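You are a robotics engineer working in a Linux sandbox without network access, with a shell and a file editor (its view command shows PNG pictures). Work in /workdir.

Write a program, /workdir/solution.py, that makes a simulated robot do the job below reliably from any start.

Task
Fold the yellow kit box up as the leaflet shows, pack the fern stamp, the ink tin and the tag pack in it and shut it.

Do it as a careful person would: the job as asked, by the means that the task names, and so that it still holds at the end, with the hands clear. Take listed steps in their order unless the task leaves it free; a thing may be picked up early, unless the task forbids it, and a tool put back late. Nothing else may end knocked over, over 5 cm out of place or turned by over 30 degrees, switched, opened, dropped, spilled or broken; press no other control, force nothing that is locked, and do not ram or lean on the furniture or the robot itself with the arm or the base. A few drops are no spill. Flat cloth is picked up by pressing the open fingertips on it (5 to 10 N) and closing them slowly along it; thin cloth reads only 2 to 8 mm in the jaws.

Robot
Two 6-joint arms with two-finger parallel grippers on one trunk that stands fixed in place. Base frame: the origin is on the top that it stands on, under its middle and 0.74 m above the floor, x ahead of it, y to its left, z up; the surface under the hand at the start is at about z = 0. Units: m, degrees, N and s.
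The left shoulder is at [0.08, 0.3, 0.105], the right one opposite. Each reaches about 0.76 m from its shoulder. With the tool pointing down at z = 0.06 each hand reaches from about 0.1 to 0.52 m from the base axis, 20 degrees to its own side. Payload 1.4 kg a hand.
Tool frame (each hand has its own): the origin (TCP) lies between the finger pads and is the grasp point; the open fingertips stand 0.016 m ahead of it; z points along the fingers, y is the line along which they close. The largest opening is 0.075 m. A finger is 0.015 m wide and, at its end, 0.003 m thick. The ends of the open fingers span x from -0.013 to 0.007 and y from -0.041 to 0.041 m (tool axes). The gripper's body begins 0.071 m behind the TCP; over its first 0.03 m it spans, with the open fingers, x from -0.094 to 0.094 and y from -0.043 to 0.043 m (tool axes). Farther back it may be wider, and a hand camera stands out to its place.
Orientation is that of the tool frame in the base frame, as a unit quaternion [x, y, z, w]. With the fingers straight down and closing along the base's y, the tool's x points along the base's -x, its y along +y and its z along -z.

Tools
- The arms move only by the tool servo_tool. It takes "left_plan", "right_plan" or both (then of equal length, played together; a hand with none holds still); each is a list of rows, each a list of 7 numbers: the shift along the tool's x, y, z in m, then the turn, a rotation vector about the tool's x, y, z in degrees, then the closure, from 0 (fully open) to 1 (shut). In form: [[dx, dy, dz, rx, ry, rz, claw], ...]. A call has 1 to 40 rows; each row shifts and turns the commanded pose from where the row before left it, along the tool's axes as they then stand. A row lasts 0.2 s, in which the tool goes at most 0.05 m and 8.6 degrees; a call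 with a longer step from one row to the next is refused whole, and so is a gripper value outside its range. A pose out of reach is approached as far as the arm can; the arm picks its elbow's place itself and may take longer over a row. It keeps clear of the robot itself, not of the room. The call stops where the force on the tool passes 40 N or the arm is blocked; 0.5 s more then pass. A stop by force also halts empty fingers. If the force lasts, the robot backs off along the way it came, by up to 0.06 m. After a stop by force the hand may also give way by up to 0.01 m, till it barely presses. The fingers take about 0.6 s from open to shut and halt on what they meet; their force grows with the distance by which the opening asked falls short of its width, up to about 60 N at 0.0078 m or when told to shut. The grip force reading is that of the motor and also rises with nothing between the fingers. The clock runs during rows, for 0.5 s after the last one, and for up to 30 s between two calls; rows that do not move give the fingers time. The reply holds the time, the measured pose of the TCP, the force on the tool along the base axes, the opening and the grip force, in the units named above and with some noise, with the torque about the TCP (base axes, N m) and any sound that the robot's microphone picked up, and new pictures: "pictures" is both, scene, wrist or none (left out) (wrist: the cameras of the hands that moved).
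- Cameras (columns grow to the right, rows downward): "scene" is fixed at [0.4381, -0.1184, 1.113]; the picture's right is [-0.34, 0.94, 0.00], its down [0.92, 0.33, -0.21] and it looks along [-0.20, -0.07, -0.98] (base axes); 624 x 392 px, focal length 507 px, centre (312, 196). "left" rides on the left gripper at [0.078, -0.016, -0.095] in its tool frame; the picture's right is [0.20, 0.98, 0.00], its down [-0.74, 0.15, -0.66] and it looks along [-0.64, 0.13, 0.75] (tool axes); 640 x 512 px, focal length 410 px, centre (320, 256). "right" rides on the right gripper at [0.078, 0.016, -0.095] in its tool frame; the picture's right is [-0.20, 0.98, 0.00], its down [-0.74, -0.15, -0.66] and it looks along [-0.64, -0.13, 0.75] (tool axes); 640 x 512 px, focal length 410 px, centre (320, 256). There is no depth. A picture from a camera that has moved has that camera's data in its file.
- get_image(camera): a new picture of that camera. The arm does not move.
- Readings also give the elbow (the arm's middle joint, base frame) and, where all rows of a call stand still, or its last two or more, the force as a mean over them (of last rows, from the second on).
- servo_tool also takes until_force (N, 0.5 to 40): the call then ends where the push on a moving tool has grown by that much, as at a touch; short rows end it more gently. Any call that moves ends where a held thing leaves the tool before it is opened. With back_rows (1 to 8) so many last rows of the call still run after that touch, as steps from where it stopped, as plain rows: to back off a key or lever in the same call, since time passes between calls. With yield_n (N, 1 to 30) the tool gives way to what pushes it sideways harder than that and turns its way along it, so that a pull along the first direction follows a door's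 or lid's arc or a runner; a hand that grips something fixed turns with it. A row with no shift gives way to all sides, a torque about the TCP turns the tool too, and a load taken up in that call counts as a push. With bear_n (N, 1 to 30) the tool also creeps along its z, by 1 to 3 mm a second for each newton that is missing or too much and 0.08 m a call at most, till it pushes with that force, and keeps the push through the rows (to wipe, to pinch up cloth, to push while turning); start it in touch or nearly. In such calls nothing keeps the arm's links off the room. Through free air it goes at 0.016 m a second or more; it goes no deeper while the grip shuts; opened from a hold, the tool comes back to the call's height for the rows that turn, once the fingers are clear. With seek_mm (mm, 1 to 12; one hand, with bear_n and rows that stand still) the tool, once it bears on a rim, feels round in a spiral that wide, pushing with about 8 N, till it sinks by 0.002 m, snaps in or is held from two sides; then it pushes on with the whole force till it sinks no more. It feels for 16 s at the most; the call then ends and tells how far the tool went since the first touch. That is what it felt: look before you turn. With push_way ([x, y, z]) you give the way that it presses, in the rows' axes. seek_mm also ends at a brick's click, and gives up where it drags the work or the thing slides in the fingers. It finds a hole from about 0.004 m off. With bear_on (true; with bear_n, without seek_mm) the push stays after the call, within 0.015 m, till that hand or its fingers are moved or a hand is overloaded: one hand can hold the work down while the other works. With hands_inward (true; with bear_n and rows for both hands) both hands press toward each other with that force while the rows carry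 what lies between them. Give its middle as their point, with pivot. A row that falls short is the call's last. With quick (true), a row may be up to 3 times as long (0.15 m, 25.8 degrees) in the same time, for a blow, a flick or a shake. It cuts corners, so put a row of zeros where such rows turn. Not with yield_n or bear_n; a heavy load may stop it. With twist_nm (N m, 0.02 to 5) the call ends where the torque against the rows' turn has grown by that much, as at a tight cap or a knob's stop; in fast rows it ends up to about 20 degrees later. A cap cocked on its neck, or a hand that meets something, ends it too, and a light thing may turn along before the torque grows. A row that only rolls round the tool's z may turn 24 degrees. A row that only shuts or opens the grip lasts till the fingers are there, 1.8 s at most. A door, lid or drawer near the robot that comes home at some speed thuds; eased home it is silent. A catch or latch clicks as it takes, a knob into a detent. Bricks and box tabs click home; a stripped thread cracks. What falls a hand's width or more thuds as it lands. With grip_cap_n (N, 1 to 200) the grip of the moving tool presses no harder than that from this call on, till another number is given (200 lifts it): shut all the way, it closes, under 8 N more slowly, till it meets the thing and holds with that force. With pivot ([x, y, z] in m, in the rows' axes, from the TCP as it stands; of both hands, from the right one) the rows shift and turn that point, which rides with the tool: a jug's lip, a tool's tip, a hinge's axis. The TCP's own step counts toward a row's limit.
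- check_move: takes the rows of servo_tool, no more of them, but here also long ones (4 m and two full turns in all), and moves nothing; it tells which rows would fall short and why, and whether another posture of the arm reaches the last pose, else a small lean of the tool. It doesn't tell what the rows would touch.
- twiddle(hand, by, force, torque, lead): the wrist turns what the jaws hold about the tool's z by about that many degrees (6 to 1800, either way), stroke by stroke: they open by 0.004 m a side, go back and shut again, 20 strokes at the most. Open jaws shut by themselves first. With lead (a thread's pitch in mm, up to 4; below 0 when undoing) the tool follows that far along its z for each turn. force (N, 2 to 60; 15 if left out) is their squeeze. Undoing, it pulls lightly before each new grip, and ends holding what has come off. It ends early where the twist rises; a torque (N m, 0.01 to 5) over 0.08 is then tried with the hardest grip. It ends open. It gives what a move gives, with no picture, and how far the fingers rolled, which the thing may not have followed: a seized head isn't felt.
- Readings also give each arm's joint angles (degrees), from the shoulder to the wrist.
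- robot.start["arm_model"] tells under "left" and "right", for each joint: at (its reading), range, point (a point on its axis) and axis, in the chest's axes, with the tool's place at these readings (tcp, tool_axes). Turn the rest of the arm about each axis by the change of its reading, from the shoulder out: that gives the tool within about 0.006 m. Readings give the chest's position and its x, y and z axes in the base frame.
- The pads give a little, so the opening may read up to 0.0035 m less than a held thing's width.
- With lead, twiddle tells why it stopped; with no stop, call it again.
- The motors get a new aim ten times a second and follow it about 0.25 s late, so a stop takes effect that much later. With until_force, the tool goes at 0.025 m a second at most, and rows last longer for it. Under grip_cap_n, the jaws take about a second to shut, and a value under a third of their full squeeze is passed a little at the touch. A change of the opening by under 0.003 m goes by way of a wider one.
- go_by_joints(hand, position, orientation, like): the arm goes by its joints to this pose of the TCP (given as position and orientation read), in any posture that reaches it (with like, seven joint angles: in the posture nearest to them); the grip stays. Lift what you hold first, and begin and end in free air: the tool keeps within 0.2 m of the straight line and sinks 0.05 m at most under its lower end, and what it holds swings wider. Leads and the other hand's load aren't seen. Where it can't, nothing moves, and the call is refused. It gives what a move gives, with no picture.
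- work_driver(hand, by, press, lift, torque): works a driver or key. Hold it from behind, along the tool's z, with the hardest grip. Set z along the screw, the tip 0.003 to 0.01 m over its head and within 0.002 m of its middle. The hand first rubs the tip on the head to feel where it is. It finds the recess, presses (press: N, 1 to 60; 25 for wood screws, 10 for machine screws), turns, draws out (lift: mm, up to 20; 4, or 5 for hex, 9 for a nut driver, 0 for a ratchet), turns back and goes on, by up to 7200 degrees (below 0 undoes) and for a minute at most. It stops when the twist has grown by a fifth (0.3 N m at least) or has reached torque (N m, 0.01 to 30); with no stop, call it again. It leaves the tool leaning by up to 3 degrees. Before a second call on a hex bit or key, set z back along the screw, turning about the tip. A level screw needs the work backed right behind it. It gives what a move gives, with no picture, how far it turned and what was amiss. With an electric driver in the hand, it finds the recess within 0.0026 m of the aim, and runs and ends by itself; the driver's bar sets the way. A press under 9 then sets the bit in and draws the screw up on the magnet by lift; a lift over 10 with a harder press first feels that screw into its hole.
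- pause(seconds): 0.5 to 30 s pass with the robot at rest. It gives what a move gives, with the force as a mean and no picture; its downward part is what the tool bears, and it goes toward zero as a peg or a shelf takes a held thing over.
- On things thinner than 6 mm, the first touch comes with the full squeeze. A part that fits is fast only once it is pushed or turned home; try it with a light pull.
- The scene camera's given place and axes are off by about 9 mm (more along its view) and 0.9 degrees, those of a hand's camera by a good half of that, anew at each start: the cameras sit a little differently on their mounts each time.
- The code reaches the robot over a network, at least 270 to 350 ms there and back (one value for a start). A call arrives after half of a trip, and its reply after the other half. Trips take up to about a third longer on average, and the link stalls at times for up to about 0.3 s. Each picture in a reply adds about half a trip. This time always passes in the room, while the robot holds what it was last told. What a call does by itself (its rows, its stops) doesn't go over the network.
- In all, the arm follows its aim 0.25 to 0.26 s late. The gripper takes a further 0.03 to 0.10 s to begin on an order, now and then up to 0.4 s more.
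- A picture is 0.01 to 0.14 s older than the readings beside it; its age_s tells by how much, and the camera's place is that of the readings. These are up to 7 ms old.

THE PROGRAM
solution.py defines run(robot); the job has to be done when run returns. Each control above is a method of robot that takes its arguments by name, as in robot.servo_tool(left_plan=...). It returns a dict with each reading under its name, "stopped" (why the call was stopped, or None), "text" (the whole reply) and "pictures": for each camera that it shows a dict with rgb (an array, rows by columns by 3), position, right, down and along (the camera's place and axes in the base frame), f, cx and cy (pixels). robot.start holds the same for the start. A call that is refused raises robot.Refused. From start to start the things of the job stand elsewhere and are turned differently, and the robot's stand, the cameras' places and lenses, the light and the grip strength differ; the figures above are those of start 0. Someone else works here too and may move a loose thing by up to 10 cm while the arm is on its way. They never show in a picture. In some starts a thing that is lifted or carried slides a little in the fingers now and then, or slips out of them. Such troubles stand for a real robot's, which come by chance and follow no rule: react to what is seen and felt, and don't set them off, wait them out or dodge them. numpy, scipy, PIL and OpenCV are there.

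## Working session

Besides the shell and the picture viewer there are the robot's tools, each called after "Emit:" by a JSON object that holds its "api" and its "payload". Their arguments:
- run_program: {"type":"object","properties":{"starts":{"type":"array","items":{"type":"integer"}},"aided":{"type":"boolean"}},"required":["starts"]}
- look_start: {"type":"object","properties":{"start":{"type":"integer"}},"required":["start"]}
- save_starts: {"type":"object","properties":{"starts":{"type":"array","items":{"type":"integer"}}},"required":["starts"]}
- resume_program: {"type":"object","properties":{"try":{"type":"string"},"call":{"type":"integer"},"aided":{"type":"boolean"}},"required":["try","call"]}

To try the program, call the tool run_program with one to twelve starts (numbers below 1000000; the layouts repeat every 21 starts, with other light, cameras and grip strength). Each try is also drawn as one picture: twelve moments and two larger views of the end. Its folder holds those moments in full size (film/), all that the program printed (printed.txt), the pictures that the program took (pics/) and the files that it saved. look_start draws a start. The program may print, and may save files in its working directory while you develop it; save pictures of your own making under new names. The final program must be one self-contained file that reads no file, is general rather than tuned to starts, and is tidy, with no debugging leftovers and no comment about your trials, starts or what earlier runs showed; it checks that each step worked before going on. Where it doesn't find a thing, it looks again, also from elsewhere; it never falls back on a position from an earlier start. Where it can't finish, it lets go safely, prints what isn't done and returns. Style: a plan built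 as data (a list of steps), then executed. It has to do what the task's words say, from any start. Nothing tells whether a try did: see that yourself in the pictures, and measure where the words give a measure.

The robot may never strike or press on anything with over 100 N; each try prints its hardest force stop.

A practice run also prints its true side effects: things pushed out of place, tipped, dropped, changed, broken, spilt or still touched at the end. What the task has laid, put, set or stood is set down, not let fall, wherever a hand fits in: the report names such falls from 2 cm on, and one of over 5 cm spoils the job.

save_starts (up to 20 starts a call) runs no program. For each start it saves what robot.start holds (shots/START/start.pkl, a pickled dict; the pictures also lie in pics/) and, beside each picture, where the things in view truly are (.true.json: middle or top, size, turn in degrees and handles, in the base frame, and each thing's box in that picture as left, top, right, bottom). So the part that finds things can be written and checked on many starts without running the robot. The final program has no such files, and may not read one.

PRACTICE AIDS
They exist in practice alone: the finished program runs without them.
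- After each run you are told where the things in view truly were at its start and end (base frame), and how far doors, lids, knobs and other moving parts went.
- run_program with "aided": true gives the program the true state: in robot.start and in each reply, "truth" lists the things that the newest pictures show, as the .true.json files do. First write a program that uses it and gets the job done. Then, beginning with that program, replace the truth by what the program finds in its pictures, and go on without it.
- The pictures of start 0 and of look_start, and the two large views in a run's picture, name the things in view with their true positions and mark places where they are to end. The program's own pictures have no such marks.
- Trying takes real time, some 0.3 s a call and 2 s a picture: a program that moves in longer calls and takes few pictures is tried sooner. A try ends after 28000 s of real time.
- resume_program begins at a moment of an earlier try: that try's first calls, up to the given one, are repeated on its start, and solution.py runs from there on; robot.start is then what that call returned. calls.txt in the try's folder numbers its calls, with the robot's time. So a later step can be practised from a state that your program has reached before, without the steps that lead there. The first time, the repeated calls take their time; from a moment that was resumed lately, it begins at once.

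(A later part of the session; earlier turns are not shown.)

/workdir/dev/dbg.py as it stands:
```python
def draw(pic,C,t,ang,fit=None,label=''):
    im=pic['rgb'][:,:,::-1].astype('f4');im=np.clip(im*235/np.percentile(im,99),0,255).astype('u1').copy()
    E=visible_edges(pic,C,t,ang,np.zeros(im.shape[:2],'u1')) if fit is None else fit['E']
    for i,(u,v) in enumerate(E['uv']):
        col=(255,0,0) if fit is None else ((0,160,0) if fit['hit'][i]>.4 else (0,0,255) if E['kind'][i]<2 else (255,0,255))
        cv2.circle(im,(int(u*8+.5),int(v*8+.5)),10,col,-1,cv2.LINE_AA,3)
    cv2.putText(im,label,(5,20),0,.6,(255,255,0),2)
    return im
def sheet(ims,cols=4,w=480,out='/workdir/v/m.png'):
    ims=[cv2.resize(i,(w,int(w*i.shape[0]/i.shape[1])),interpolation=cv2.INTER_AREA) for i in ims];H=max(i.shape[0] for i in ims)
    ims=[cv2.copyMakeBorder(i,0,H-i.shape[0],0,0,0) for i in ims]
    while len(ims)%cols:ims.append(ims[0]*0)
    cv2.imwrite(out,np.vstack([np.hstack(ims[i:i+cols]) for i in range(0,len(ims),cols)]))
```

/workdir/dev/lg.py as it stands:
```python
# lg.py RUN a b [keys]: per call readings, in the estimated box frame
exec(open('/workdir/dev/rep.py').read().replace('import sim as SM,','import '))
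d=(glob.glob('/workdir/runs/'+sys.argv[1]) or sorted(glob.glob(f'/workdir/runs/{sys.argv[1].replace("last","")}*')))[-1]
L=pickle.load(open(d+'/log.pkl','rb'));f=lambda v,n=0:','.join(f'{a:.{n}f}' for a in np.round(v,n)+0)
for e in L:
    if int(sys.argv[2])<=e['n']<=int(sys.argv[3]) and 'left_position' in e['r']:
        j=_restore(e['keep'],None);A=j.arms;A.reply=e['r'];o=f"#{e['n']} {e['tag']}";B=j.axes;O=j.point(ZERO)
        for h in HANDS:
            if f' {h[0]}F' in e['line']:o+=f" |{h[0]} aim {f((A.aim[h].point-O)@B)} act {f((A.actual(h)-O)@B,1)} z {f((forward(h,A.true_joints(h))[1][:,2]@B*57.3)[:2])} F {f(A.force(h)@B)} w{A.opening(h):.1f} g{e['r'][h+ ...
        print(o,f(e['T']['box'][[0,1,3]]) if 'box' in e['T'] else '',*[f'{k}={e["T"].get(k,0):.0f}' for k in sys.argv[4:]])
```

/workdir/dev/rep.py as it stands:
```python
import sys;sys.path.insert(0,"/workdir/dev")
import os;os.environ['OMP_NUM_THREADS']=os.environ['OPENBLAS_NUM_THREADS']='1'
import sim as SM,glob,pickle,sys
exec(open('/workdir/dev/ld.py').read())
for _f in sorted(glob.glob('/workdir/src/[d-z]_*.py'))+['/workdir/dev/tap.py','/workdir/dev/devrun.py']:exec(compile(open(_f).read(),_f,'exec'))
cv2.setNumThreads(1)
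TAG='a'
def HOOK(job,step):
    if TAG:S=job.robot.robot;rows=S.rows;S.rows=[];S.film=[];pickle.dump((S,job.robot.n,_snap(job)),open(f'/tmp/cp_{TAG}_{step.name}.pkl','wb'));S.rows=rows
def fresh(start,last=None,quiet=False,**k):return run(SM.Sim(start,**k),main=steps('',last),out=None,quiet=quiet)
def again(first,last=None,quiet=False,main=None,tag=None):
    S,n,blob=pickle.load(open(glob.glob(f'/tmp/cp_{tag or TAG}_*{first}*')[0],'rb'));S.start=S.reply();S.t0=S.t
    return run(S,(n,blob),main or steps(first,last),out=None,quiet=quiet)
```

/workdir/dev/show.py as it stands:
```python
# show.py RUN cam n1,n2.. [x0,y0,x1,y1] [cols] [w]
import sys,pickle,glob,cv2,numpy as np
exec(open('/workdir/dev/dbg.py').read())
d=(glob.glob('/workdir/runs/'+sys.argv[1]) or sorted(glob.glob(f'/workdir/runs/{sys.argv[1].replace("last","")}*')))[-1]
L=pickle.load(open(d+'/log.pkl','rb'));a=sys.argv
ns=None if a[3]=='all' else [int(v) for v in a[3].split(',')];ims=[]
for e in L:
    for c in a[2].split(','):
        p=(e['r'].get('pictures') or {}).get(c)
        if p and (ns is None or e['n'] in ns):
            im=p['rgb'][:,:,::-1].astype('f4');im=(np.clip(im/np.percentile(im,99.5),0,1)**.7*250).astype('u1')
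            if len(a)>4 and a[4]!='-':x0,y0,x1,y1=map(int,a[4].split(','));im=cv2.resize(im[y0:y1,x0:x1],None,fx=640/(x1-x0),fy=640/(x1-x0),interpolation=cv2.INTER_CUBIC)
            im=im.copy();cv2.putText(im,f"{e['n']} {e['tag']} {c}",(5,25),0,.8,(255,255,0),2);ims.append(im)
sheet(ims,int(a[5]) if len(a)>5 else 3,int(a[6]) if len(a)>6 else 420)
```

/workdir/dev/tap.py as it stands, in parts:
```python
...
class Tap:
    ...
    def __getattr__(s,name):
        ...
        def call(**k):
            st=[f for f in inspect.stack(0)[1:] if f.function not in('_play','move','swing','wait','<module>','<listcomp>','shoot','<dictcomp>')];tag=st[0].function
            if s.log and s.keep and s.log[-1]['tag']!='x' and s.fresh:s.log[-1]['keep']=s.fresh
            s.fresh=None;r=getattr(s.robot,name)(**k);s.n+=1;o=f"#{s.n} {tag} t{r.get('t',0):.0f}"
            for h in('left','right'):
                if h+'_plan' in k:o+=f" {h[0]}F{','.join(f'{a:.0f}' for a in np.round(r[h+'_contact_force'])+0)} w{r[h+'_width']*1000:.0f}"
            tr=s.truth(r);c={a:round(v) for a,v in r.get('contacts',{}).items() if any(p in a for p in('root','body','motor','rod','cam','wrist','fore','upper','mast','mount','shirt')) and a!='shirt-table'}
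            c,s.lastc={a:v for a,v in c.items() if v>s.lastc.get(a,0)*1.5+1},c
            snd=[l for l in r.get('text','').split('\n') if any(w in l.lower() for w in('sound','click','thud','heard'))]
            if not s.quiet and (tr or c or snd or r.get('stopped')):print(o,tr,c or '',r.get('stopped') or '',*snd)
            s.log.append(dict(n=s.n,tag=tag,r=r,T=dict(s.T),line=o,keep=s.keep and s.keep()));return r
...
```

View /workdir/v/m.png

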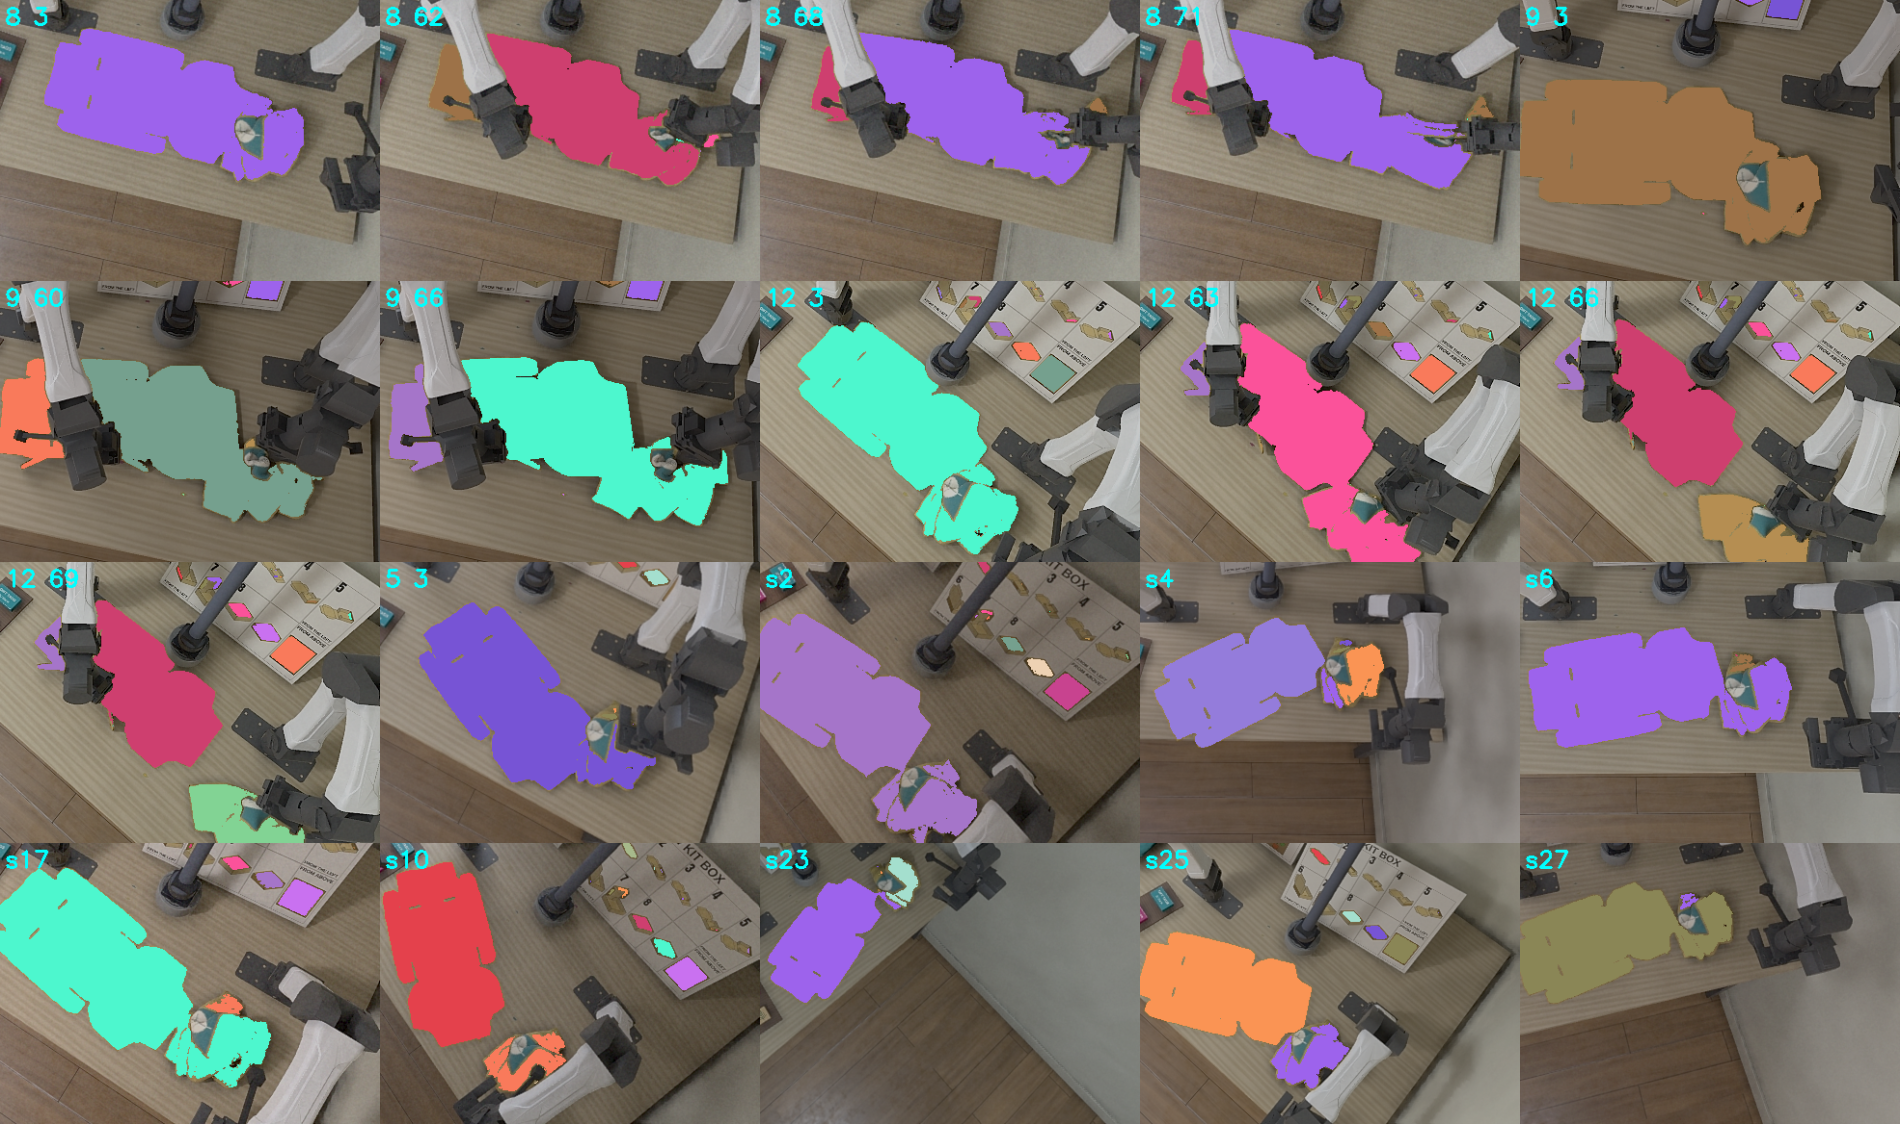

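```bash
cd /workdir; sed -i "s/not in('_play','move'/not in('_call','_play','move'/" dev/tap.py; python3 dev/lg.py 073_start1 41 43 RS; python3 dev/lg.py 073_start1 67 69 RS; python3 dev/lg.py 073_start1 90 92 RS; echo; python3 dev/lg.py 071_start9 39 41 RS; python3 dev/lg.py 071_start8 39 41 RS; python3 dev/lg.py 071_start5 46 48 RS;  python3 dev/lg.py 071_start1 65 67 RS; echo holds; for r in 073_start1 071_start9 071_start8 071_start5; do python3 dev/lg.py $r 24 30 | grep "F.*,2[0-9] w"; done; grep -n -B1 -A12 "^HAND\|^FINGER\|def hand_pieces" src/b_model.py | head -60
```

```text
#41 _call |r aim 145,0,10 act 144.4,1.5,9.2 z 0,0 F 1,0,0 w0.0 g44 241,-122,-1 RS=23
#42 _call |r aim 115,0,33 act 120.5,2.7,24.8 z -17,3 F 5,1,1 w0.0 g44 241,-122,-1 RS=41
#43 _call |r aim 67,0,31 act 117.6,3.5,28.1 z -13,4 F 11,-4,8 w0.0 g44 241,-122,-1 RS=43
#67 _call |r aim 145,0,10 act 144.0,0.4,7.8 z 0,0 F 0,0,0 w0.0 g44 242,-125,-1 RS=24
#68 _call |r aim 115,0,33 act 122.0,5.9,29.8 z -16,4 F 3,0,0 w0.0 g44 242,-125,-1 RS=41
#69 _call |r aim 67,0,31 act 112.8,6.2,36.9 z -14,5 F 9,-3,7 w0.0 g44 242,-125,-1 RS=53
#90 _call |r aim 145,0,10 act 144.2,-2.1,9.1 z 0,0 F 0,0,1 w0.0 g44 242,-126,-1 RS=26
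#91 _call |r aim 115,0,33 act 116.9,0.5,23.8 z -17,3 F 4,0,0 w0.0 g44 242,-126,-1 RS=48
#92 _call |r aim 67,0,31 act 85.9,6.5,22.3 z -20,4 F 6,0,2 w0.0 g44 242,-126,-1 RS=91

#39 lift_edge |r aim 145,0,10 act 143.4,0.1,10.8 z 0,0 F 0,0,1 w0.0 g42 249,-156,9 RS=16
#40 fold |r aim 115,0,33 act 116.0,-0.4,23.0 z -18,1 F 5,0,-2 w0.0 g42 249,-157,9 RS=47
#41 fold |r aim 67,0,31 act 64.8,0.7,28.3 z -25,1 F 4,0,1 w0.0 g42 249,-157,9 RS=125
#39 lift_edge |r aim 145,0,10 act 145.2,-0.8,10.0 z 0,0 F -1,-1,0 w0.0 g42 201,-105,-2 RS=18
#40 fold |r aim 115,0,33 act 112.3,-1.3,27.1 z -23,-1 F 2,-2,-3 w0.0 g41 201,-105,-2 RS=51
#41 fold |r aim 67,0,31 act 62.6,0.3,26.8 z -28,0 F 5,1,2 w0.0 g41 201,-105,-2 RS=132
#46 settle |r aim 145,0,10 act 144.6,-0.5,8.4 z 0,0 F -1,-1,0 w0.0 g38 258,2,-27 RS=21
#47 fold |r aim 115,0,33 act 114.1,0.4,26.7 z -21,1 F 3,1,-2 w0.0 g38 258,2,-27 RS=49
#48 fold |r aim 67,0,31 act 63.5,2.4,29.8 z -27,-1 F 5,1,2 w0.0 g39 258,2,-27 RS=128
#65 settle |r aim 145,0,10 act 145.4,-0.5,10.5 z 1,0 F 0,0,1 w0.0 g44 188,-75,-14 RS=21
#66 fold |r aim 115,0,33 act 111.9,-2.4,25.4 z -23,-1 F 2,-3,-3 w0.0 g44 188,-75,-14 RS=53
#67 fold |r aim 67,0,31 act 64.7,-0.2,26.5 z -27,-1 F 5,0,2 w0.0 g44 188,-75,-14 RS=134
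holds
#26 _call |l aim -34,48,3 act -36.7,52.4,-0.1 z 13,-28 F 0,1,23 w0.0 g38 242,-122,-1
#29 hold_down |l aim -34,48,3 act -35.8,54.3,0.8 z 6,-35 F 0,2,21 w0.0 g40 252,-155,10
#29 hold_down |l aim -34,48,3 act -36.7,48.3,-0.3 z 7,-25 F -1,0,22 w0.0 g39 202,-104,-2
#26 hold_down |l aim -34,48,3 act -38.9,50.5,1.9 z 16,-4 F -1,-1,24 w0.0 g42 260,2,-26
100-# Sections of a finger: tool z, least and greatest tool x, thickness.
101:FINGER_SECTIONS = [(16, -5.6, 6, 2.5), (8, -12.5, 6.5, 4), (-11, -29, 6.5, 7.5), (-24, -41, 6.5, 13),
102-                   (-34, -58, 7, 17.5), (-42, -90, 7, 22), (-60, -94, 7, 26)]
103-# The outline of a finger as its own camera sees it, from the pad.
104:FINGER_OUTLINE = np.array([(6.3, 18.5, -38), (6, 7.5, -11), (6, 2.9, 14.7), (5.7, 2.2, 16),
105-                           (5.7, .1, 16), (-5.5, .1, 16), (-22.2, .2, -4), (-40.4, 1.6, -24)])
106-
107-
108-def block(xs, ys, zs):
109-    return np.array([(x, y, z) for x in xs for y in ys for z in zs], float)
110-
111-
112-def rod(start, end, radius):
113-    axes = frame(end - start, (.1, 1, .01))
114-    ring = np.array([axes @ (cos(a), sin(a), 0) for a in range(0, 360, 45)]) * radius
115-    return np.vstack([ring + start - axes[:, 2] * radius, ring + end + axes[:, 2] * radius])
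116-
```

```bash
cd /workdir; sed -n 150,275p src/e_fold.py; cat src/f_lid.py; grep -n "slide(" src/*.py; sed -n '/^CELL/,/^class Tracker/p' src/c_vision.py
```

```text
    arms.move({side: [on_arc(125), on_arc(95), on_arc(65), on_arc(60, 75), on_arc(0, 150)]}, step=18)
    job.stand_back([side])
    arms.move(away)
    job.inspect({name: 88, side + " side": job.folds[side + " side"]}, [sweep(name, range(0, 120, 4))])


def at_front(job, y, z, back=30, opening=0, push=(0, 0), finger=Y, squeeze=False):
    """An aim for the right hand in the middle plane of the box, its jaws closing along the box's y."""
    return job.aim((9, y, z), rot_x(back) @ lean(X, 22), X, opening, finger, vec(0, *push), squeeze)


def hold_for_front(job):
    return hold_down(job, "left", (-38, 34), rot_x(-16) @ lean(-X, 33), -X, 0, 18)


def inspect_front(job, wall, roll, rolls):
    job.inspect({"front wall": wall, "inner wall": roll},
                [[{"front wall": a, "inner wall": b} for a in range(0, 91, 10) for b in rolls]])


def crease_wall_top(job, attempt):
    """Lift the front strip by its edge, take hold of it, and bend it over against the table."""
    arms, hand = job.arms, "right"

    def holding(wall, back, press=0):
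        y, z = FRONT_Y - 48 * cos(wall) - 38 * sin(back), 48 * sin(wall) + 38 * cos(back)
        return at_front(job, y, z, back, push=(0, -press))

    away = hold_for_front(job)
    hinge = Hinge(job, hand, ("front wall", "inner wall"), -101 * Y, -Y, 76.5, X)
    hinge.lift_edge(9)
    _, y, z = hinge.edge - FRONT_Y * Y
    arc = [at_front(job, FRONT_Y - radius * cos(a), radius * sin(a) - 11, min(26, 10 + a / 3),
                    push=(max(.6, 3.4 - a / 20), 1.5))
           for a, radius in np.linspace((atan2(z, -y), np.hypot(y, z) - 4), (68, min(91, np.hypot(y, z) - 5)), 6)]
    arms.move({hand: [arc[0].but(job.axes @ (-14 * Y), force=ZERO)] + arc}, step=9)
    arms.wait(3)
    arms.move({hand: [at_front(job, -160, 66, 18), at_front(job, -178, 62, 12), at_front(job, -170, 100, 10),
                      at_front(job, -118, 100, 10, 60)]}, grip_cap_n=25)
    arms.move({hand: [at_front(job, -124, 46, 14, 60), at_front(job, -110, 58, 18, 44),
                      at_front(job, -106, 70, 18, 20), holding(48, 15), holding(48, 15)]}, step=9)
    if not 0 < arms.opening(hand) < 6:
        raise Failure("the inner wall is not in the hand")
    arms.move({hand: [holding(35, 0), holding(18, -12, 1), holding(0, -24, 5)]}, step=8)
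    arms.wait(4)
    arms.move({hand: [holding(20, -24), holding(40, -22), holding(55, -20)]}, step=10)
    arms.wait(3)
    arms.move({hand: [at_front(job, -112, 66, -5, opening, finger=ZERO) for opening in (20, 45)]
               + [at_front(job, -125, 130, 5, 45, finger=ZERO)]})
    job.stand_back([hand])
    arms.move(away)
    inspect_front(job, 30, 62, range(0, 91, 15))


def raise_front_wall(job, attempt):
    arms, hand = job.arms, "right"
    away = hold_for_front(job)
    arms.swing({hand: at_front(job, -150, 140, 10)})
    job.glance(hand)
    arms.move({hand: [at_front(job, -155, 35, 14), at_front(job, -145, 10, 18)]})
    arms.settle([hand], 3)
    arms.move({hand: [at_front(job, -124, 10, 28, push=(1, 1)), at_front(job, -110, 22, push=(1, 2)),
                      at_front(job, -98, 30, 25, push=(2, 2)), at_front(job, -78, 37, 20, push=(4, 0))]}, step=8)
    arms.wait(4)
    arms.move({hand: [at_front(job, -105, 32, 25), at_front(job, -135, 45, 25), at_front(job, -140, 145, 12)]})
    job.stand_back([hand])
    arms.move(away)
    inspect_front(job, 50, job.folds["inner wall"], [job.folds["inner wall"]])


def seat_tabs(job):
    """Press on the top of the front wall till its tabs are all the way in."""
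    arms, hand = job.arms, "right"

    def on_top(height, press=0):
        return job.aim((0, FRONT_Y + 4.5, height), lean(X, 10), -Y, 40, force=-press * Z)

    job.tracker.expect_folds({"front wall": 90, "inner wall": 180, "left side": 90, "right side": 90}, 2)
    arms.swing({hand: on_top(100)})
    job.glance(hand)
    arms.move({hand: on_top(60)})
    arms.settle([hand])
    arms.move({hand: [on_top(50), on_top(50, 6), on_top(50, 24)]}, step=14)
    arms.wait(3)
    arms.move({hand: [on_top(50), on_top(110)]})


def roll_over(job, attempt):
    """Break the inner wall down over the ears with the far finger, pinch it upright and lever its tabs home."""
    arms, hand = job.arms, "right"

    def astride(height, opening, back, squeeze=False):
        return at_front(job, -82, height, back, opening, (0, -2 * (not squeeze)), -Y, squeeze)

    def levering(back, press):
        return at_front(job, -72, 16, back, 9.5 * cos(back) - 24 * sin(back), (0, -press), squeeze=True)

    away = hold_for_front(job)
    arms.swing({hand: at_front(job, -125, 140, 12)})
    job.glance(hand)
    arms.move({hand: at_front(job, -115, 76, 22, 52)}, grip_cap_n=200)
    arms.settle([hand])
    arms.move({hand: [at_front(job, *row) for row in (
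        (-90, 78, 25, 52, (.5, 0)), (-64, 78, 25, 52, (1, 0)), (-44, 72, 25, 52, (1.5, 0)), (-37, 60, 22, 52, (1, -1)),
        (-37, 46, 18, 52, (0, -4)), (-42, 33, 14, 48, (-1, -4)), (-52, 23, 10, 38, (-2, -3)))]}, step=6)
    arms.heard = ""
    arms.move({hand: [astride(17, 28, 0), astride(15, 28, -4)]}, step=5)
    arms.move({hand: [astride(14, 11, -4, True)] * 8}, step=8)
    if not 6 < arms.opening(hand) < 13:
        raise Failure("the inner wall does not come upright")
    arms.move(away)
    job.stand_back(["left"])
    arms.move({hand: [levering(-4, 8)] * 2}, grip_cap_n=20)
    for back in (-18, -27):
        if "click" not in arms.heard:
            arms.move({hand: [levering(back, 8)] * 4}, step=5)
    arms.move({hand: [levering(0, 0)] + [at_front(job, -60, 16, 0, 31)] * 3 + [at_front(job, -62, 76, 4, 31)]}, step=14)
    if "click" in arms.heard:
        seat_tabs(job)
    job.tracker.expect_folds({side + " side": 90 for side in HANDS})
    inspect_front(job, *((90, 180, [180]) if "click" in arms.heard else (52, 120, range(60, 181, 15))))



def fold_flap(job, attempt):
    away = hold_down(job, "left", (-33, 162), rot_x(18) @ lean(-X, 35), -X, 0, 22)
    hinge = Hinge(job, "right", ("flap",), FLAP_Y * Y, Y, FLAP_DEPTH, X, 25, 10)
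    hinge.lift_edge(15)     # in line with the holding hand, or the box would turn
    hinge._replace(crease=vec(45, FLAP_Y, 0), aside=30).fold(154 + 4 * attempt, 5.5)
    job.stand_back(["right"])
    job.arms.move(away)
    job.inspect({"flap": 96}, [sweep("flap", range(0, 120, 4))])


def fold_wing(job, attempt, side):
    name, out = side + " wing", SIGN[side] * X
    hinge = Hinge(job, side, (name,), WING_X * out + 196 * Y, out, WING_DEPTH, -Y)
    job.arms.swing({side: hinge.at(0, 15, below=-75)})
    away = hold_from_side(job, OTHER[side], 190)
    hinge.fold(119 + 4 * attempt, 4)
    job.arms.move(away)
    job.stand_back([OTHER[side]])
    job.inspect({name: 60}, [sweep(name, range(0, 112, 4))])


def on_lid(wall, lid, reach, depth):
    """A point so far along the lid from its crease and so far inside it."""
    return BACK_Y * Y + CARD / 2 * Z + rot_x(wall) @ ((LID_Y - BACK_Y) * Y + rot_x(lid) @ (0, reach, depth))


def lid_folds(job):
    return vec(job.folds["back wall"], job.folds["lid"])


def inspect_lid(job, wall, lid, wings=None):
    job.inspect({"back wall": wall, "lid": lid, **{hand + " wing": wings for hand in HANDS if wings}}, [[
        {"back wall": wall, "lid": lid} for wall in range(0, 91, 6) for lid in range(max(0, wall - 36), min(wall + 19, 100), 6)]])


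def behind_lid(job, wall, lid, gap=0, rise=0, push=0, thrust=0):
    """An aim for the closed right hand: behind the lid's far end, or on its face once it leans over the box."""
    slope = wall + lid
    point = on_lid(wall, lid, FLAP_Y - LID_Y - np.interp(slope, (80, 100, 180), (0, 16, 36)), -CARD / 2)
    point += (0, gap + 3 * (slope < 150), rise - np.interp(slope, (0, 30, 80, 100), (0, 16, 16, 0)))
    return job.aim(point, rot_x(-min(8, slope / 12)) @ lean(X, 22), X, force=rot_x(slope) @ (0, -thrust, push))


def lift_lid(job, attempt):
    """Rub the lid's far end up off the table."""
    arms, hand = job.arms, "right"

    def at(slope, **more):
        return behind_lid(job, .6 * slope, .4 * slope, **more)

    away = hold_down(job, "left", (-36, -10), rot_x(10) @ lean(-X, 33), -X, 0, 18)
    arms.swing({hand: at(0, gap=15, rise=80)})
    job.glance(hand)
    arms.move({hand: at(0, gap=15, rise=10)})
    arms.settle([hand], 2.5)
    arms.move({hand: [at(0, gap=11, rise=2)] + [
        at(slope, rise=np.interp(slope, (0, 30, 80), (2, 11, 4)), push=min(1, slope / 8), thrust=4 - slope / 25)
        for slope in (0, 0, 4, *range(10, 81, 10))]}, step=9)
    arms.wait(3)
    arms.move({hand: [at(slope, gap=6) for slope in (65, 50, 35)] + [at(25, gap=25), at(35, gap=25, rise=70)]}, step=14)
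    arms.move(away)
    inspect_lid(job, 20, 12)


def raise_back_wall(job, attempt):
    """Push the lid over till the back wall stands; the left fingers, on the table, keep the box from sliding off."""
    arms, hand = job.arms, "right"
    away = hold_down(job, "left", (0, FRONT_Y - 11), rot_x(14) @ lean(-X, 33), -X, 0, 12)
    arms.swing({hand: behind_lid(job, *lid_folds(job), -10, 70).but(job.axes @ X * 60)})
    job.glance(hand)
    start = lid_folds(job)
    arms.move({hand: [behind_lid(job, *start, 24, 55), behind_lid(job, *start, 18)]})
    arms.settle([hand], 4)
    arms.move({hand: [behind_lid(job, *folds, push=.8) for folds in np.linspace(start, (90, 35), 10)]}, step=10)
    arms.wait(4)
    arms.move({hand: [behind_lid(job, *folds, 5) for folds in np.linspace((80, 32), (42, 18), 5)]
               + [behind_lid(job, 42, 18, 20, 10).but(job.axes @ X * x) for x in (0, 130)]}, step=14)
    arms.move(away)
    inspect_lid(job, 48, 20)


def tuck_wings(job, attempt):
    """Squeeze both wings in and draw the lid down by them; their spring against the side walls then holds it."""
    arms = job.arms
    depth = 19

    def by_wings(folds, wing=None, gap=0, squeeze=0, press=0):
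        aims, reach = {}, np.interp(sum(folds), (60, 100), (102, 97))
        for hand in HANDS:
            angle, out = wing or job.folds[hand + " wing"], SIGN[hand] * X
            point = on_lid(*folds, reach, depth * sin(angle)) + (WING_X + 4 + depth * cos(angle) + gap) * out
            pointing = rot_x(np.interp(sum(folds), (60, 110), (12, 0))) @ lean(out, 16)
            aims[hand] = job.aim(point, pointing, -Y, force=-squeeze * out - press * Z)
        return aims

    def follow(*stages, step=25):
        arms.move({hand: [stage[hand] for stage in stages] for hand in HANDS}, step)

    arms.swing(by_wings(lid_folds(job), gap=55))
    for hand in HANDS:
        job.glance(hand)
    start = lid_folds(job)
    follow(by_wings(start, gap=22))
    arms.settle(HANDS, 2)
    follow(by_wings(start, gap=6), by_wings(start, 84, 0, 2.8), step=6)
    follow(*[by_wings(folds, 84, 0, 2.8, .5) for folds in np.linspace(start, (70, 30), 5)[1:]],
           *[by_wings(folds, 95, 0, 7.5) for folds in ((72, 31), (82, 34), (89, 42), (90, 52), (90, 58))], step=7)
    arms.wait(3)
    follow(by_wings((90, 57), 88), by_wings((90, 56), 88, 25), by_wings((80, 50), 88, 50), step=12)
    inspect_lid(job, 84, 58, 87)


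def shut_lid(job, attempt):
    """One finger presses the lid down while the other curls the flap in behind the front wall."""
    arms, hand = job.arms, "right"

    def on_top(wall, lid, opening, rise=0, press=0, thrust=0, reach=93):
        return job.aim(on_lid(wall, lid, reach, -CARD / 2) + rise * Z, rot_x(9) @ lean(X, 20), X, opening, Y,
                       vec(0, -thrust, -press))

    start, wide, narrow = lid_folds(job), 68, 46 - 3 * attempt
    arms.swing({hand: on_top(*start, wide, 75)})
    job.glance(hand)
    arms.move({hand: on_top(*start, wide, 12)})
    arms.settle([hand], 2)
    ready = max(70, sum(start) - 90)
    arms.move({hand: [on_top(*start, wide, 0, 1, .5), on_top(90, max(50, sum(start) - 88), wide, 0, 2.5, 1.2),
                      on_top(90, ready, wide, 0, 4, .7), *[on_top(90, ready + 1, narrow, 0, 4, .3)] * 3,
                      on_top(90, 80, narrow, 0, 5, .3)]}, step=6)
    blocked = arms.actual(hand)[2] > on_top(90, 76, narrow).point[2]
    arms.move({hand: [on_top(90, 80, narrow + 8), on_top(90, 80, narrow + 8, 45)]}, step=12)
    if not blocked:
        arms.move({hand: on_top(90, 80, 0, 25, reach=122)})
        arms.move({hand: [on_top(90, lid, 0, 0, press, 1, 122) for lid, press in ((80, 0), (86, 3), (90, 4.5))]}, step=7)
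        arms.wait(6)
        arms.move({hand: [on_top(90, 90, 0, rise, reach=122) for rise in (0, 70)]}, step=12)
    inspect_lid(job, 89, 75 if blocked else 90)
src/d_job.py:206:def slide(job, poses, y=0, camera_side=-Y):
src/d_job.py:261:    slide(job, route(job, goal) if turning else np.linspace(start, goal, 4))
CELL = 3
GRID_X, GRID_Y = np.arange(-60, 760, CELL), np.arange(-720, 560, CELL)


def cell_of(points):
    """Column and row in a map of the table."""
    return (np.asarray(points)[..., 1::-1] - (GRID_Y[0], GRID_X[0])) / CELL


def from_above(image, camera, height=0, outside=0):
    """A picture laid out on a level plane: rows along x, columns along y."""
    x, y = np.meshgrid(GRID_X, GRID_Y, indexing="ij")
    pixels = camera.project(np.dstack([x, y, np.full(x.shape, height)])).astype("f4")
    return cv2.remap(image.astype("f4"), pixels[..., 0], pixels[..., 1], cv2.INTER_LINEAR, borderValue=outside)


def stencil(outlines, radius):
    """A small map, with the origin in its middle, in which the outlines are filled."""
    half = int(radius / CELL)
    mask = np.zeros((2 * half + 1,) * 2, "u1")
    for outline in outlines:
        cv2.fillPoly(mask, [(outline[:, 1::-1] / CELL + half).round().astype("i4")], 1)
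    return mask


def overlap(chart, pattern):
    return cv2.filter2D(chart.astype("f4"), -1, pattern.astype("f4"), borderType=cv2.BORDER_CONSTANT)


# ---------------------------------------------------------------- keeping track

class Tracker:
```

```bash
cd /workdir; awk '/draw the lid/{p=1} p' runs/071_start0/out.txt | cut -c1-150 | awk '/lift the lid/{p=1} p||/see3/' | head -60; echo; awk '/lift the lid/{p=1} /pack the fern/{exit} p' runs/071_start16/out.txt | cut -c1-150
```

```text
   @323 see3 0.91 -2.8,0.6,-1.2 IW~179 RS~90
   @339 see3 0.92 -3.1,-0.0,-0.5
   @375 see3 0.94 -4.1,0.1,-0.9 LF~92(94)
   @430 see3 0.93 -4.6,0.0,-0.9 LLW~51
   @475 see3 0.94 -4.4,0.5,-0.9 RLW~45
   @495 see3 0.94 -3.5,0.9,-0.9 RLW~63
== @495 lift the lid
   @497 see1 0.78 -1.2,-2.9,-0.7 RLW~64
   @502 see1 0.91 -1.9,-5.7,-0.4
#504 lift_lid t1076 rF1,1,1 w0  box=206,-117,1,-91,0 BW=24 L=59  
#506 lift_lid t1085 rF0,0,0 w0  BW=6 L=28  
   @512 see3 0.94 -4.0,0.8,-0.9 BW~5 L~28
== @512 make room before the box
   @515 see1 0.92 -5.4,0.4,-0.7
#518 slide t1112 rF0,-1,1 w2  box=278,-50,5,-89,0  
#519 slide t1115 rF0,-1,-1 w44  box=278,-50,2,-89,0  
   @524 see3 0.94 -1.1,-0.4,-1.2 RS~91
== @524 fold the back wall up
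   @526 see1 0.93 1.2,-3.9,-1.2
   @530 see1 0.93 -0.9,-6.2,-1.4
#532 raise_back_wall t1142 rF1,0,0 w0  box=292,-64,2,-99,0 L=37  
   @540 see3 0.95 -1.7,-0.2,-1.4 BW~8 L~35
   @542 see1 0.95 -0.0,-4.3,-1.5
   @547 see1 0.94 -1.6,-6.2,-1.6
#549 raise_back_wall t1188 rF1,0,0 w0  box=286,-70,2,-106,0 L=39  
   @557 see3 0.95 -2.0,0.1,-1.6 BW~7 L~38
   @559 see1 0.92 -1.3,-4.5,-1.6
#563 hold_down t1222 lF1,0,10 w0  box=288,-71,2,-106,0  
   @565 see1 0.95 -2.7,-5.6,-1.7
#567 raise_back_wall t1235 rF2,0,1 w0  box=283,-76,2,-112,0  
   @575 see3 0.93 -2.7,1.1,-1.2 BW~7 L~38
NOT DONE fold the back wall up
== @575 end t=1253.0

== @430 lift the lid
   @432 see1 0.77 -3.4,-1.4,1.0 IW~179 RLW~60
#437 lift_lid t965 rF0,0,0 w0  WT=93  
   @438 see1 0.95 -3.1,1.8,0.5
   @451 see3 0.92 -1.9,1.9,0.8 BW~-2 L~1
#463 lift_lid t1025 rF4,0,3 w0  BW=61 L=12  
#465 lift_lid t1034 rF-1,0,-1 w0  BW=26 L=0  
   @471 see3 0.94 -1.8,2.2,0.8 BW~24(26) L~3(0)
== @471 make room before the box
#477 slide t1058 rF0,1,0 w2  box=203,-61,2,-97,1  
#478 slide t1061 rF-1,0,0 w2  box=278,-53,6,-91,1  
#479 slide t1065 rF1,0,-1 w44  box=278,-52,2,-91,0  
   @484 see3 0.93 -1.0,2.5,0.7 RS~91
== @484 fold the back wall up
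#493 raise_back_wall t1092 rF2,0,1 w0  box=276,-51,2,-91,0 BW=91 L=31  
#495 raise_back_wall t1104 rF3,1,1 w0  BW=45 L=14  
   @501 see3 0.95 -1.9,2.7,1.0 BW~43 L~16(14)
```

```bash
cd /workdir; python3 dev/lg.py 071_start0 503 506 BW L;  python3 dev/lg.py 071_start0 525 536 BW L; python3 dev/lg.py 071_start0 544 551 BW L; echo; python3 dev/lg.py 071_start16 439 444 BW L; python3 dev/lg.py 071_start16 461 465 BW L; python3 dev/lg.py 071_start16 488 495 BW L; python3 dev/show.py 071_start0 left,right,scene 526,530,538,539,540,547 - 3 520
```

```text
#503 lift_lid |r aim 0,286,10 act -1.6,284.0,10.2 z -22,0 F 0,-1,0 w0.0 g32 206,-116,-91 BW=0 L=-0
#504 lift_lid |r aim 0,138,166 act -1.6,138.4,164.0 z -22,-5 F -1,1,1 w0.0 g32 206,-117,-91 BW=24 L=59
#505 lift_lid 206,-117,-91 BW=24 L=60
#506 lift_lid |r aim 0,267,154 act 0.2,268.2,149.8 z -24,3 F 0,0,0 w0.0 g32 206,-117,-91 BW=6 L=28
#525 hold_down |l aim -38,-102,80 act -37.7,-102.4,79.9 z 31,12 F 0,0,0 w0.0 g44 278,-50,-89 BW=6 L=27
#527 hold_down |l aim 0,-88,15 act 0.0,-87.9,14.6 z 31,12 F 1,0,-1 w0.0 g44 278,-50,-89 BW=6 L=27
#528 hold_down |l aim 0,-88,3 act -0.7,-88.6,3.8 z 31,12 F -2,-2,15 w0.0 g44 278,-50,-89 BW=6 L=27
#529 raise_back_wall |r aim 60,238,137 act 60.6,238.1,136.7 z -26,8 F 1,-3,0 w0.0 g27 278,-50,-89 BW=6 L=27
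#531 raise_back_wall |r aim 0,265,69 act -0.6,263.0,69.8 z -27,7 F 0,0,0 w0.0 g26 278,-50,-89 BW=6 L=27
#532 raise_back_wall |r aim 0,11,150 act 1.9,5.1,147.4 z -21,-9 F -1,1,0 w0.0 g25 292,-64,-99 BW=7 L=37
#533 raise_back_wall 292,-64,-99 BW=7 L=37
#534 raise_back_wall |r aim 130,208,151 act 130.1,206.6,147.9 z -24,5 F 0,3,1 w0.0 g26 292,-64,-99 BW=7 L=37
#535 raise_back_wall |l aim -40,-100,80 act -37.5,-99.2,81.8 z 32,12 F 0,1,0 w0.0 g45 292,-64,-99 BW=7 L=37
#536 stand_back |l aim -200,-61,150 act -197.2,-58.4,154.4 z 8,10 F 0,-1,-1 w0.0 g45 |r aim 141,-99,150 act 141.7,-99.7,149.7 z -5,11 F -1,0,0 w0.0 g26 292,-64,-99 BW=7 L=37
#544 settle |l aim 0,-88,15 act 0.9,-86.3,14.7 z 31,12 F -1,0,0 w0.0 g44 292,-64,-99 BW=7 L=37
#545 hold_down |l aim 0,-88,3 act -2.5,-88.7,3.7 z 31,12 F -1,-2,17 w0.0 g44 292,-64,-99 BW=7 L=37
#546 raise_back_wall |r aim 60,222,159 act 59.5,225.6,159.0 z -27,7 F 0,-2,-1 w0.0 g26 292,-64,-99 BW=7 L=37
#548 raise_back_wall |r aim 0,249,89 act -1.0,246.6,87.0 z -25,2 F 1,0,0 w0.0 g27 292,-64,-99 BW=7 L=37
#549 raise_back_wall |r aim 0,11,150 act 1.5,5.5,146.5 z -21,-9 F -1,1,0 w0.0 g26 286,-70,-106 BW=7 L=39
#550 raise_back_wall 286,-70,-106 BW=7 L=39
#551 raise_back_wall |r aim 130,208,151 act 130.2,208.8,147.1 z -24,1 F 0,2,1 w0.0 g26 286,-70,-106 BW=7 L=39

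#439 lift_lid |r aim 0,286,10 act -0.4,285.1,6.7 z -21,0 F 0,-2,0 w0.0 g45 201,-60,-96 BW=0 L=-0
#440 settle |r aim 0,286,10 act -0.6,286.1,6.6 z -21,0 F -2,1,1 w0.0 g45 201,-60,-96 BW=0 L=-0
#441 settle |r aim 0,286,10 act 0.5,284.2,5.1 z -21,0 F 0,-1,1 w0.0 g46 201,-60,-96 BW=0 L=-0
#442 settle |r aim 0,286,10 act 2.2,283.0,6.5 z -21,-1 F 1,-1,1 w0.0 g45 201,-60,-96 BW=0 L=-0
#443 lift_lid |r aim 0,138,166 act 1.6,131.4,174.6 z -22,-7 F -1,1,1 w0.0 g45 201,-60,-96 BW=0 L=-0
#444 lift_lid 201,-60,-96 BW=0 L=-0
#461 lift_lid |r aim 0,286,10 act -1.3,288.0,20.6 z -22,1 F 0,1,0 w0.0 g46 201,-61,-96 BW=0 L=-0
#462 settle |r aim 0,286,10 act 0.7,285.3,11.4 z -22,0 F 0,0,0 w0.0 g45 201,-61,-96 BW=0 L=-0
#463 lift_lid |r aim 0,138,166 act -0.5,145.2,170.4 z -22,-5 F 0,4,3 w0.0 g45 201,-61,-96 BW=61 L=12
#464 lift_lid 201,-61,-96 BW=61 L=12
#465 lift_lid |r aim 0,267,154 act 0.5,269.5,156.6 z -25,3 F 0,-1,-1 w0.0 g45 201,-61,-96 BW=26 L=0
#488 settle |l aim 0,-88,15 act 1.3,-89.0,14.9 z 31,11 F 0,0,0 w0.0 g41 278,-52,-91 BW=25 L=-0
#489 hold_down |l aim 0,-88,3 act 0.0,-92.5,4.6 z 31,11 F -3,-3,16 w0.0 g41 278,-52,-91 BW=25 L=-0
#490 raise_back_wall |r aim 60,244,137 act 61.4,247.3,136.8 z -25,9 F 0,-1,0 w0.0 g26 278,-52,-91 BW=25 L=-0
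#492 raise_back_wall |r aim 0,272,67 act 2.3,272.8,68.6 z -26,8 F 1,-2,-1 w0.0 g26 278,-52,-91 BW=25 L=-0
#493 raise_back_wall |r aim 0,11,150 act -2.6,16.6,150.2 z -22,-7 F 0,2,1 w0.0 g25 276,-51,-91 BW=91 L=31
#494 raise_back_wall 276,-51,-91 BW=90 L=31
#495 raise_back_wall |r aim 130,208,151 act 131.0,209.8,147.1 z -24,6 F -1,3,1 w0.0 g26 276,-51,-92 BW=45 L=14
```

View /workdir/v/m.png

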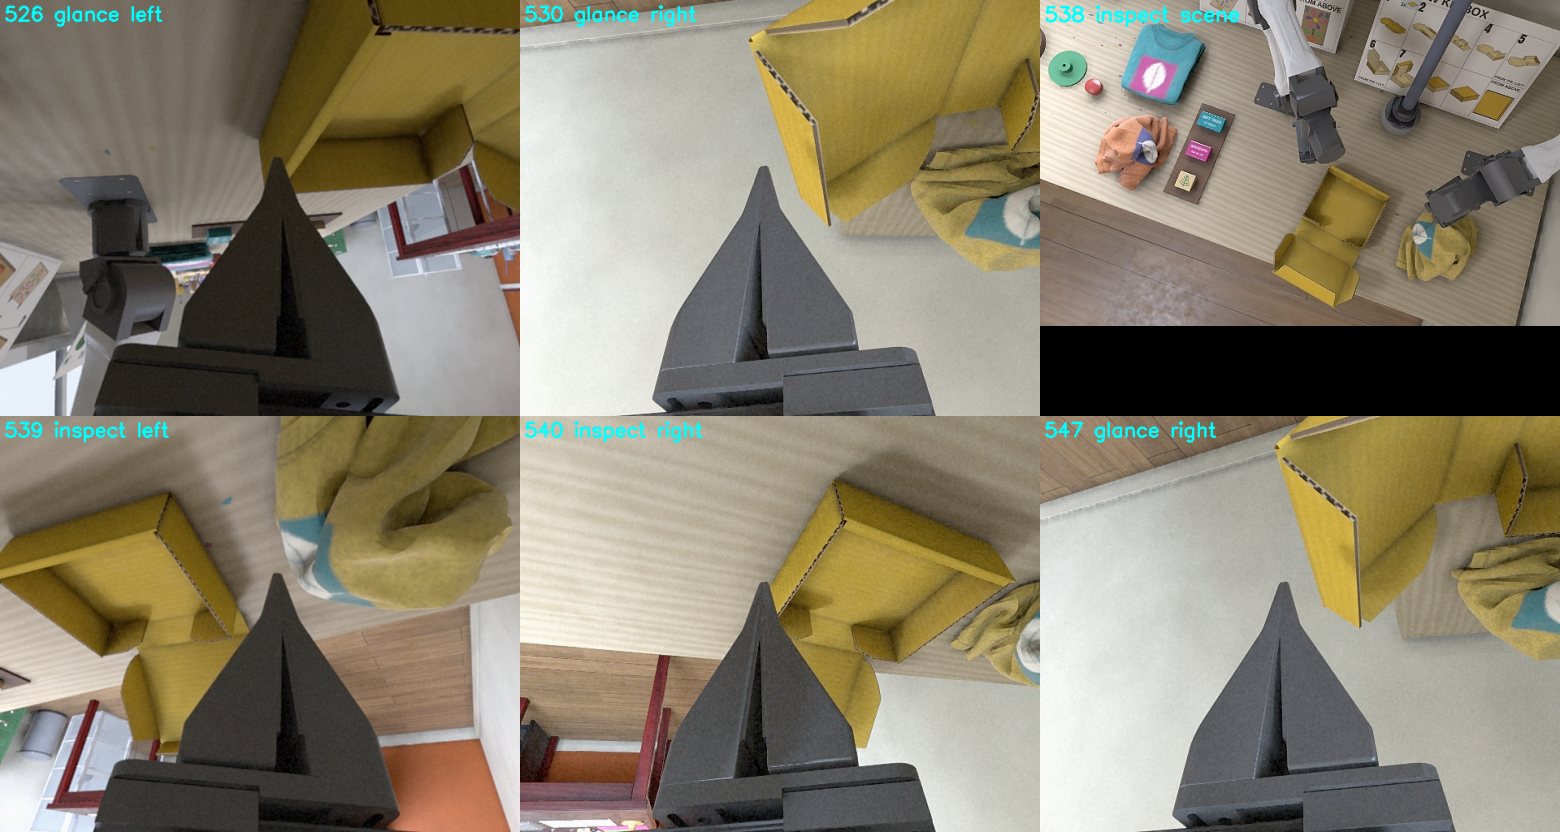

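```bash
cd /workdir; sed -n '/^class Tracker/,$p' src/c_vision.py | sed -n '1,52p;/def update/,$p' | head -120; sed -n '/^def grasp_of/,/^def set_down/p' src/g_goods.py
```

```text
class Tracker:
    """Estimates the box's pose and folds together with the errors of the arms and cameras."""

    BOX, SCENE, ANGLES = np.arange(3), np.arange(3, 9), np.arange(21, 21 + len(FOLDS))
    OFFSETS = {"left": np.arange(9, 15), "right": np.arange(15, 21)}
    OFFSET_SPREAD = vec(1, 1, 1, 2.2, 2.2, 2.2)
    SHOT_SPREAD = vec(.7, .7, .7, .25, .25, .25)

    def __init__(self, start):
        self.state = np.zeros(21 + len(FOLDS))
        spread = np.r_[30, 30, 5, 6, 6, 12, .6, .6, .6, self.OFFSET_SPREAD, self.OFFSET_SPREAD, [.3] * len(FOLDS)]
        self.cov = np.diag(spread ** 2)
        self.given_mounts = {}
        for hand in HANDS:
            tcp, axes = read_pose(start, hand)
            self.given_mounts[hand] = Shot(hand, start["pictures"][hand], start).camera.within(axes, tcp)
        self.mounts = dict(self.given_mounts)

    @property
    def pose(self):
        return self.state[self.BOX]

    @property
    def folds(self):
        return dict(zip(FOLDS, self.state[self.ANGLES]))

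    def reset(self, indices, values, spread):
        self.state[indices] = values
        self.cov[indices] = 0
        self.cov[:, indices] = 0
        self.cov[indices, indices] = np.square(spread)

    def expect_pose(self, spread, pose=None):
        self.reset(self.BOX, self.pose if pose is None else pose, (spread, spread, spread / 3))

    def expect_folds(self, folds, spread=6):
        for name, angle in folds.items():
            self.reset(self.ANGLES[FOLDS.index(name)], angle, spread)

    def camera(self, shot, state=None, error=np.zeros(6)):
        state = self.state if state is None else state
        if shot.name == "scene":
            return shot.camera.nudged(state[self.SCENE]).nudged(error, vec(*state[:2], 0))
        given = self.given_mounts[shot.name]
        axes = shot.camera.axes.T @ given.axes
        read = inverse(shot.name, shot.camera.place - axes @ given.place, axes)[0]
        tcp, axes = forward(shot.name, read + state[self.OFFSETS[shot.name]])
        return self.mounts[shot.name].carried(axes, tcp).nudged(error, tcp)

    def box_view(self, shot, state, error=np.zeros(6)):
        """The camera in the box frame, and the folds."""
        camera = self.camera(shot, state, error).within(rot_z(state[2]), vec(*state[:2], 0))
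    def update(self, shots, doubts=(), reach=50):
        """Fit the estimate to pictures; doubts lists, fold by fold, other states worth trying."""
        for shot in shots:
            self.mark_arms(shot)
        for indices in self.OFFSETS.values():
            self.cov[indices, indices] += (.03 * self.OFFSET_SPREAD) ** 2
        fit, state, cov = self.fit(shots, reach)
        better = {}
        for options in doubts:
            states = [state] + [self.with_folds(state, option) for option in options]
            choice = np.argmax([self.support(shots, s) - 4 * (s is not state) for s in states])
            if choice:
                state = states[choice]
                better.update(options[choice - 1])
        if better:
            self.expect_folds(better, 4)
            fit, state, cov = self.fit(shots, reach)
        if fit.share > .5:
            self.state, self.cov = state, cov
        return fit.share

    def with_folds(self, state, folds):
        state = state.copy()
        state[self.ANGLES[[FOLDS.index(name) for name in folds]]] = list(folds.values())
        return state

def grasp_of(good, found):
    """An aim across the good that keeps the hand's camera clear of its arm, and how far it leans from the camera."""
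    headings = found[2] + np.arange(0, 360, 90 if good.size[0] == good.size[1] else 180)
    choices = [(slant, heading) for slant in (-8, 0, 8, 16, 24, 32) for heading in headings]
    for slant, heading in sorted(choices, key=lambda choice: 7 * choice[0] + abs(wrap(choice[1] + 100))):
        side = rot_z(heading)[:, 0]
        aim = Aim(vec(*found[:2], 9), frame(lean(-side, slant), side), OPEN)
        camera = aim.tcp + aim.axes @ (98, 16, -105) - arm_base("right")
        margins = [inverse("right", aim.tcp + aim.axes @ shift, aim.axes)[1] for shift in (ZERO, PEEK)]
        if margins[0] > 6 and margins[1] > -2 and np.hypot(*camera[:2]) > 106:
            return aim, slant
    raise Failure("it lies where the hand cannot take it")


def swing_wide(arms, goal):
    """Swing the right hand round far enough out for its camera to pass its arm's foot."""
    for aim in (arms.aim["right"], goal):
        out = (aim.point - arm_base("right")) * (1, 1, 0)
        if np.linalg.norm(out) < 240:
            arms.swing({"right": aim.but(250 * unit(out) - out)})
    arms.swing({"right": goal})


def colour_at(job, shot, good, found):
    """How much of a good's place has its colour."""
    job.tracker.mark_arms(shot)
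    maps = colour_maps(shot, job.tracker.camera(shot))
    spots = block(*np.outer(good.size, np.linspace(-.42, .42, 9)), [0]) @ rot_z(found[2]).T + (*found[:2], 0)
    own, seen = (sample(maps[colour], cell_of(spots)[None]).sum() for colour in (good.colour, "any"))
    return own / (seen + 1)


def pick_up(job, good):
    """Close in on a good, looking again at each stage; gives the grasp and its slant."""
    arms, hand = job.arms, "right"
    found = None
    for _ in range(6):
        before = find_good(job, good) if found is None else found
        aim, slant = grasp_of(good, before)
        swing_wide(arms, aim.but(aim.axes @ PEEK))
        shot = job.shoot(hand)
        found = spot(job, shot, good)
        if found is None or np.linalg.norm((found - before)[:2]) > 15:
            continue
        aim, slant = grasp_of(good, found)
        aim = aim.but(opening=good.size[1] + 24)
        lift = Z * (58 if reach_in_box(job, good, found) < 110 else 34)
        arms.swing({hand: aim.but(lift)})
        arms.settle([hand], 2)
        if colour_at(job, job.shoot(hand), good, found) > .75 * colour_at(job, shot, good, found):
            arms.move({hand: [aim] + [aim.but(squeeze=True)] * 6}, step=14, grip_cap_n=30)
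            arms.move({hand: aim.but(lift, squeeze=True)}, step=14)
            return aim, slant
    raise Failure("it does not lie still")


def set_down(arms, aim):
```

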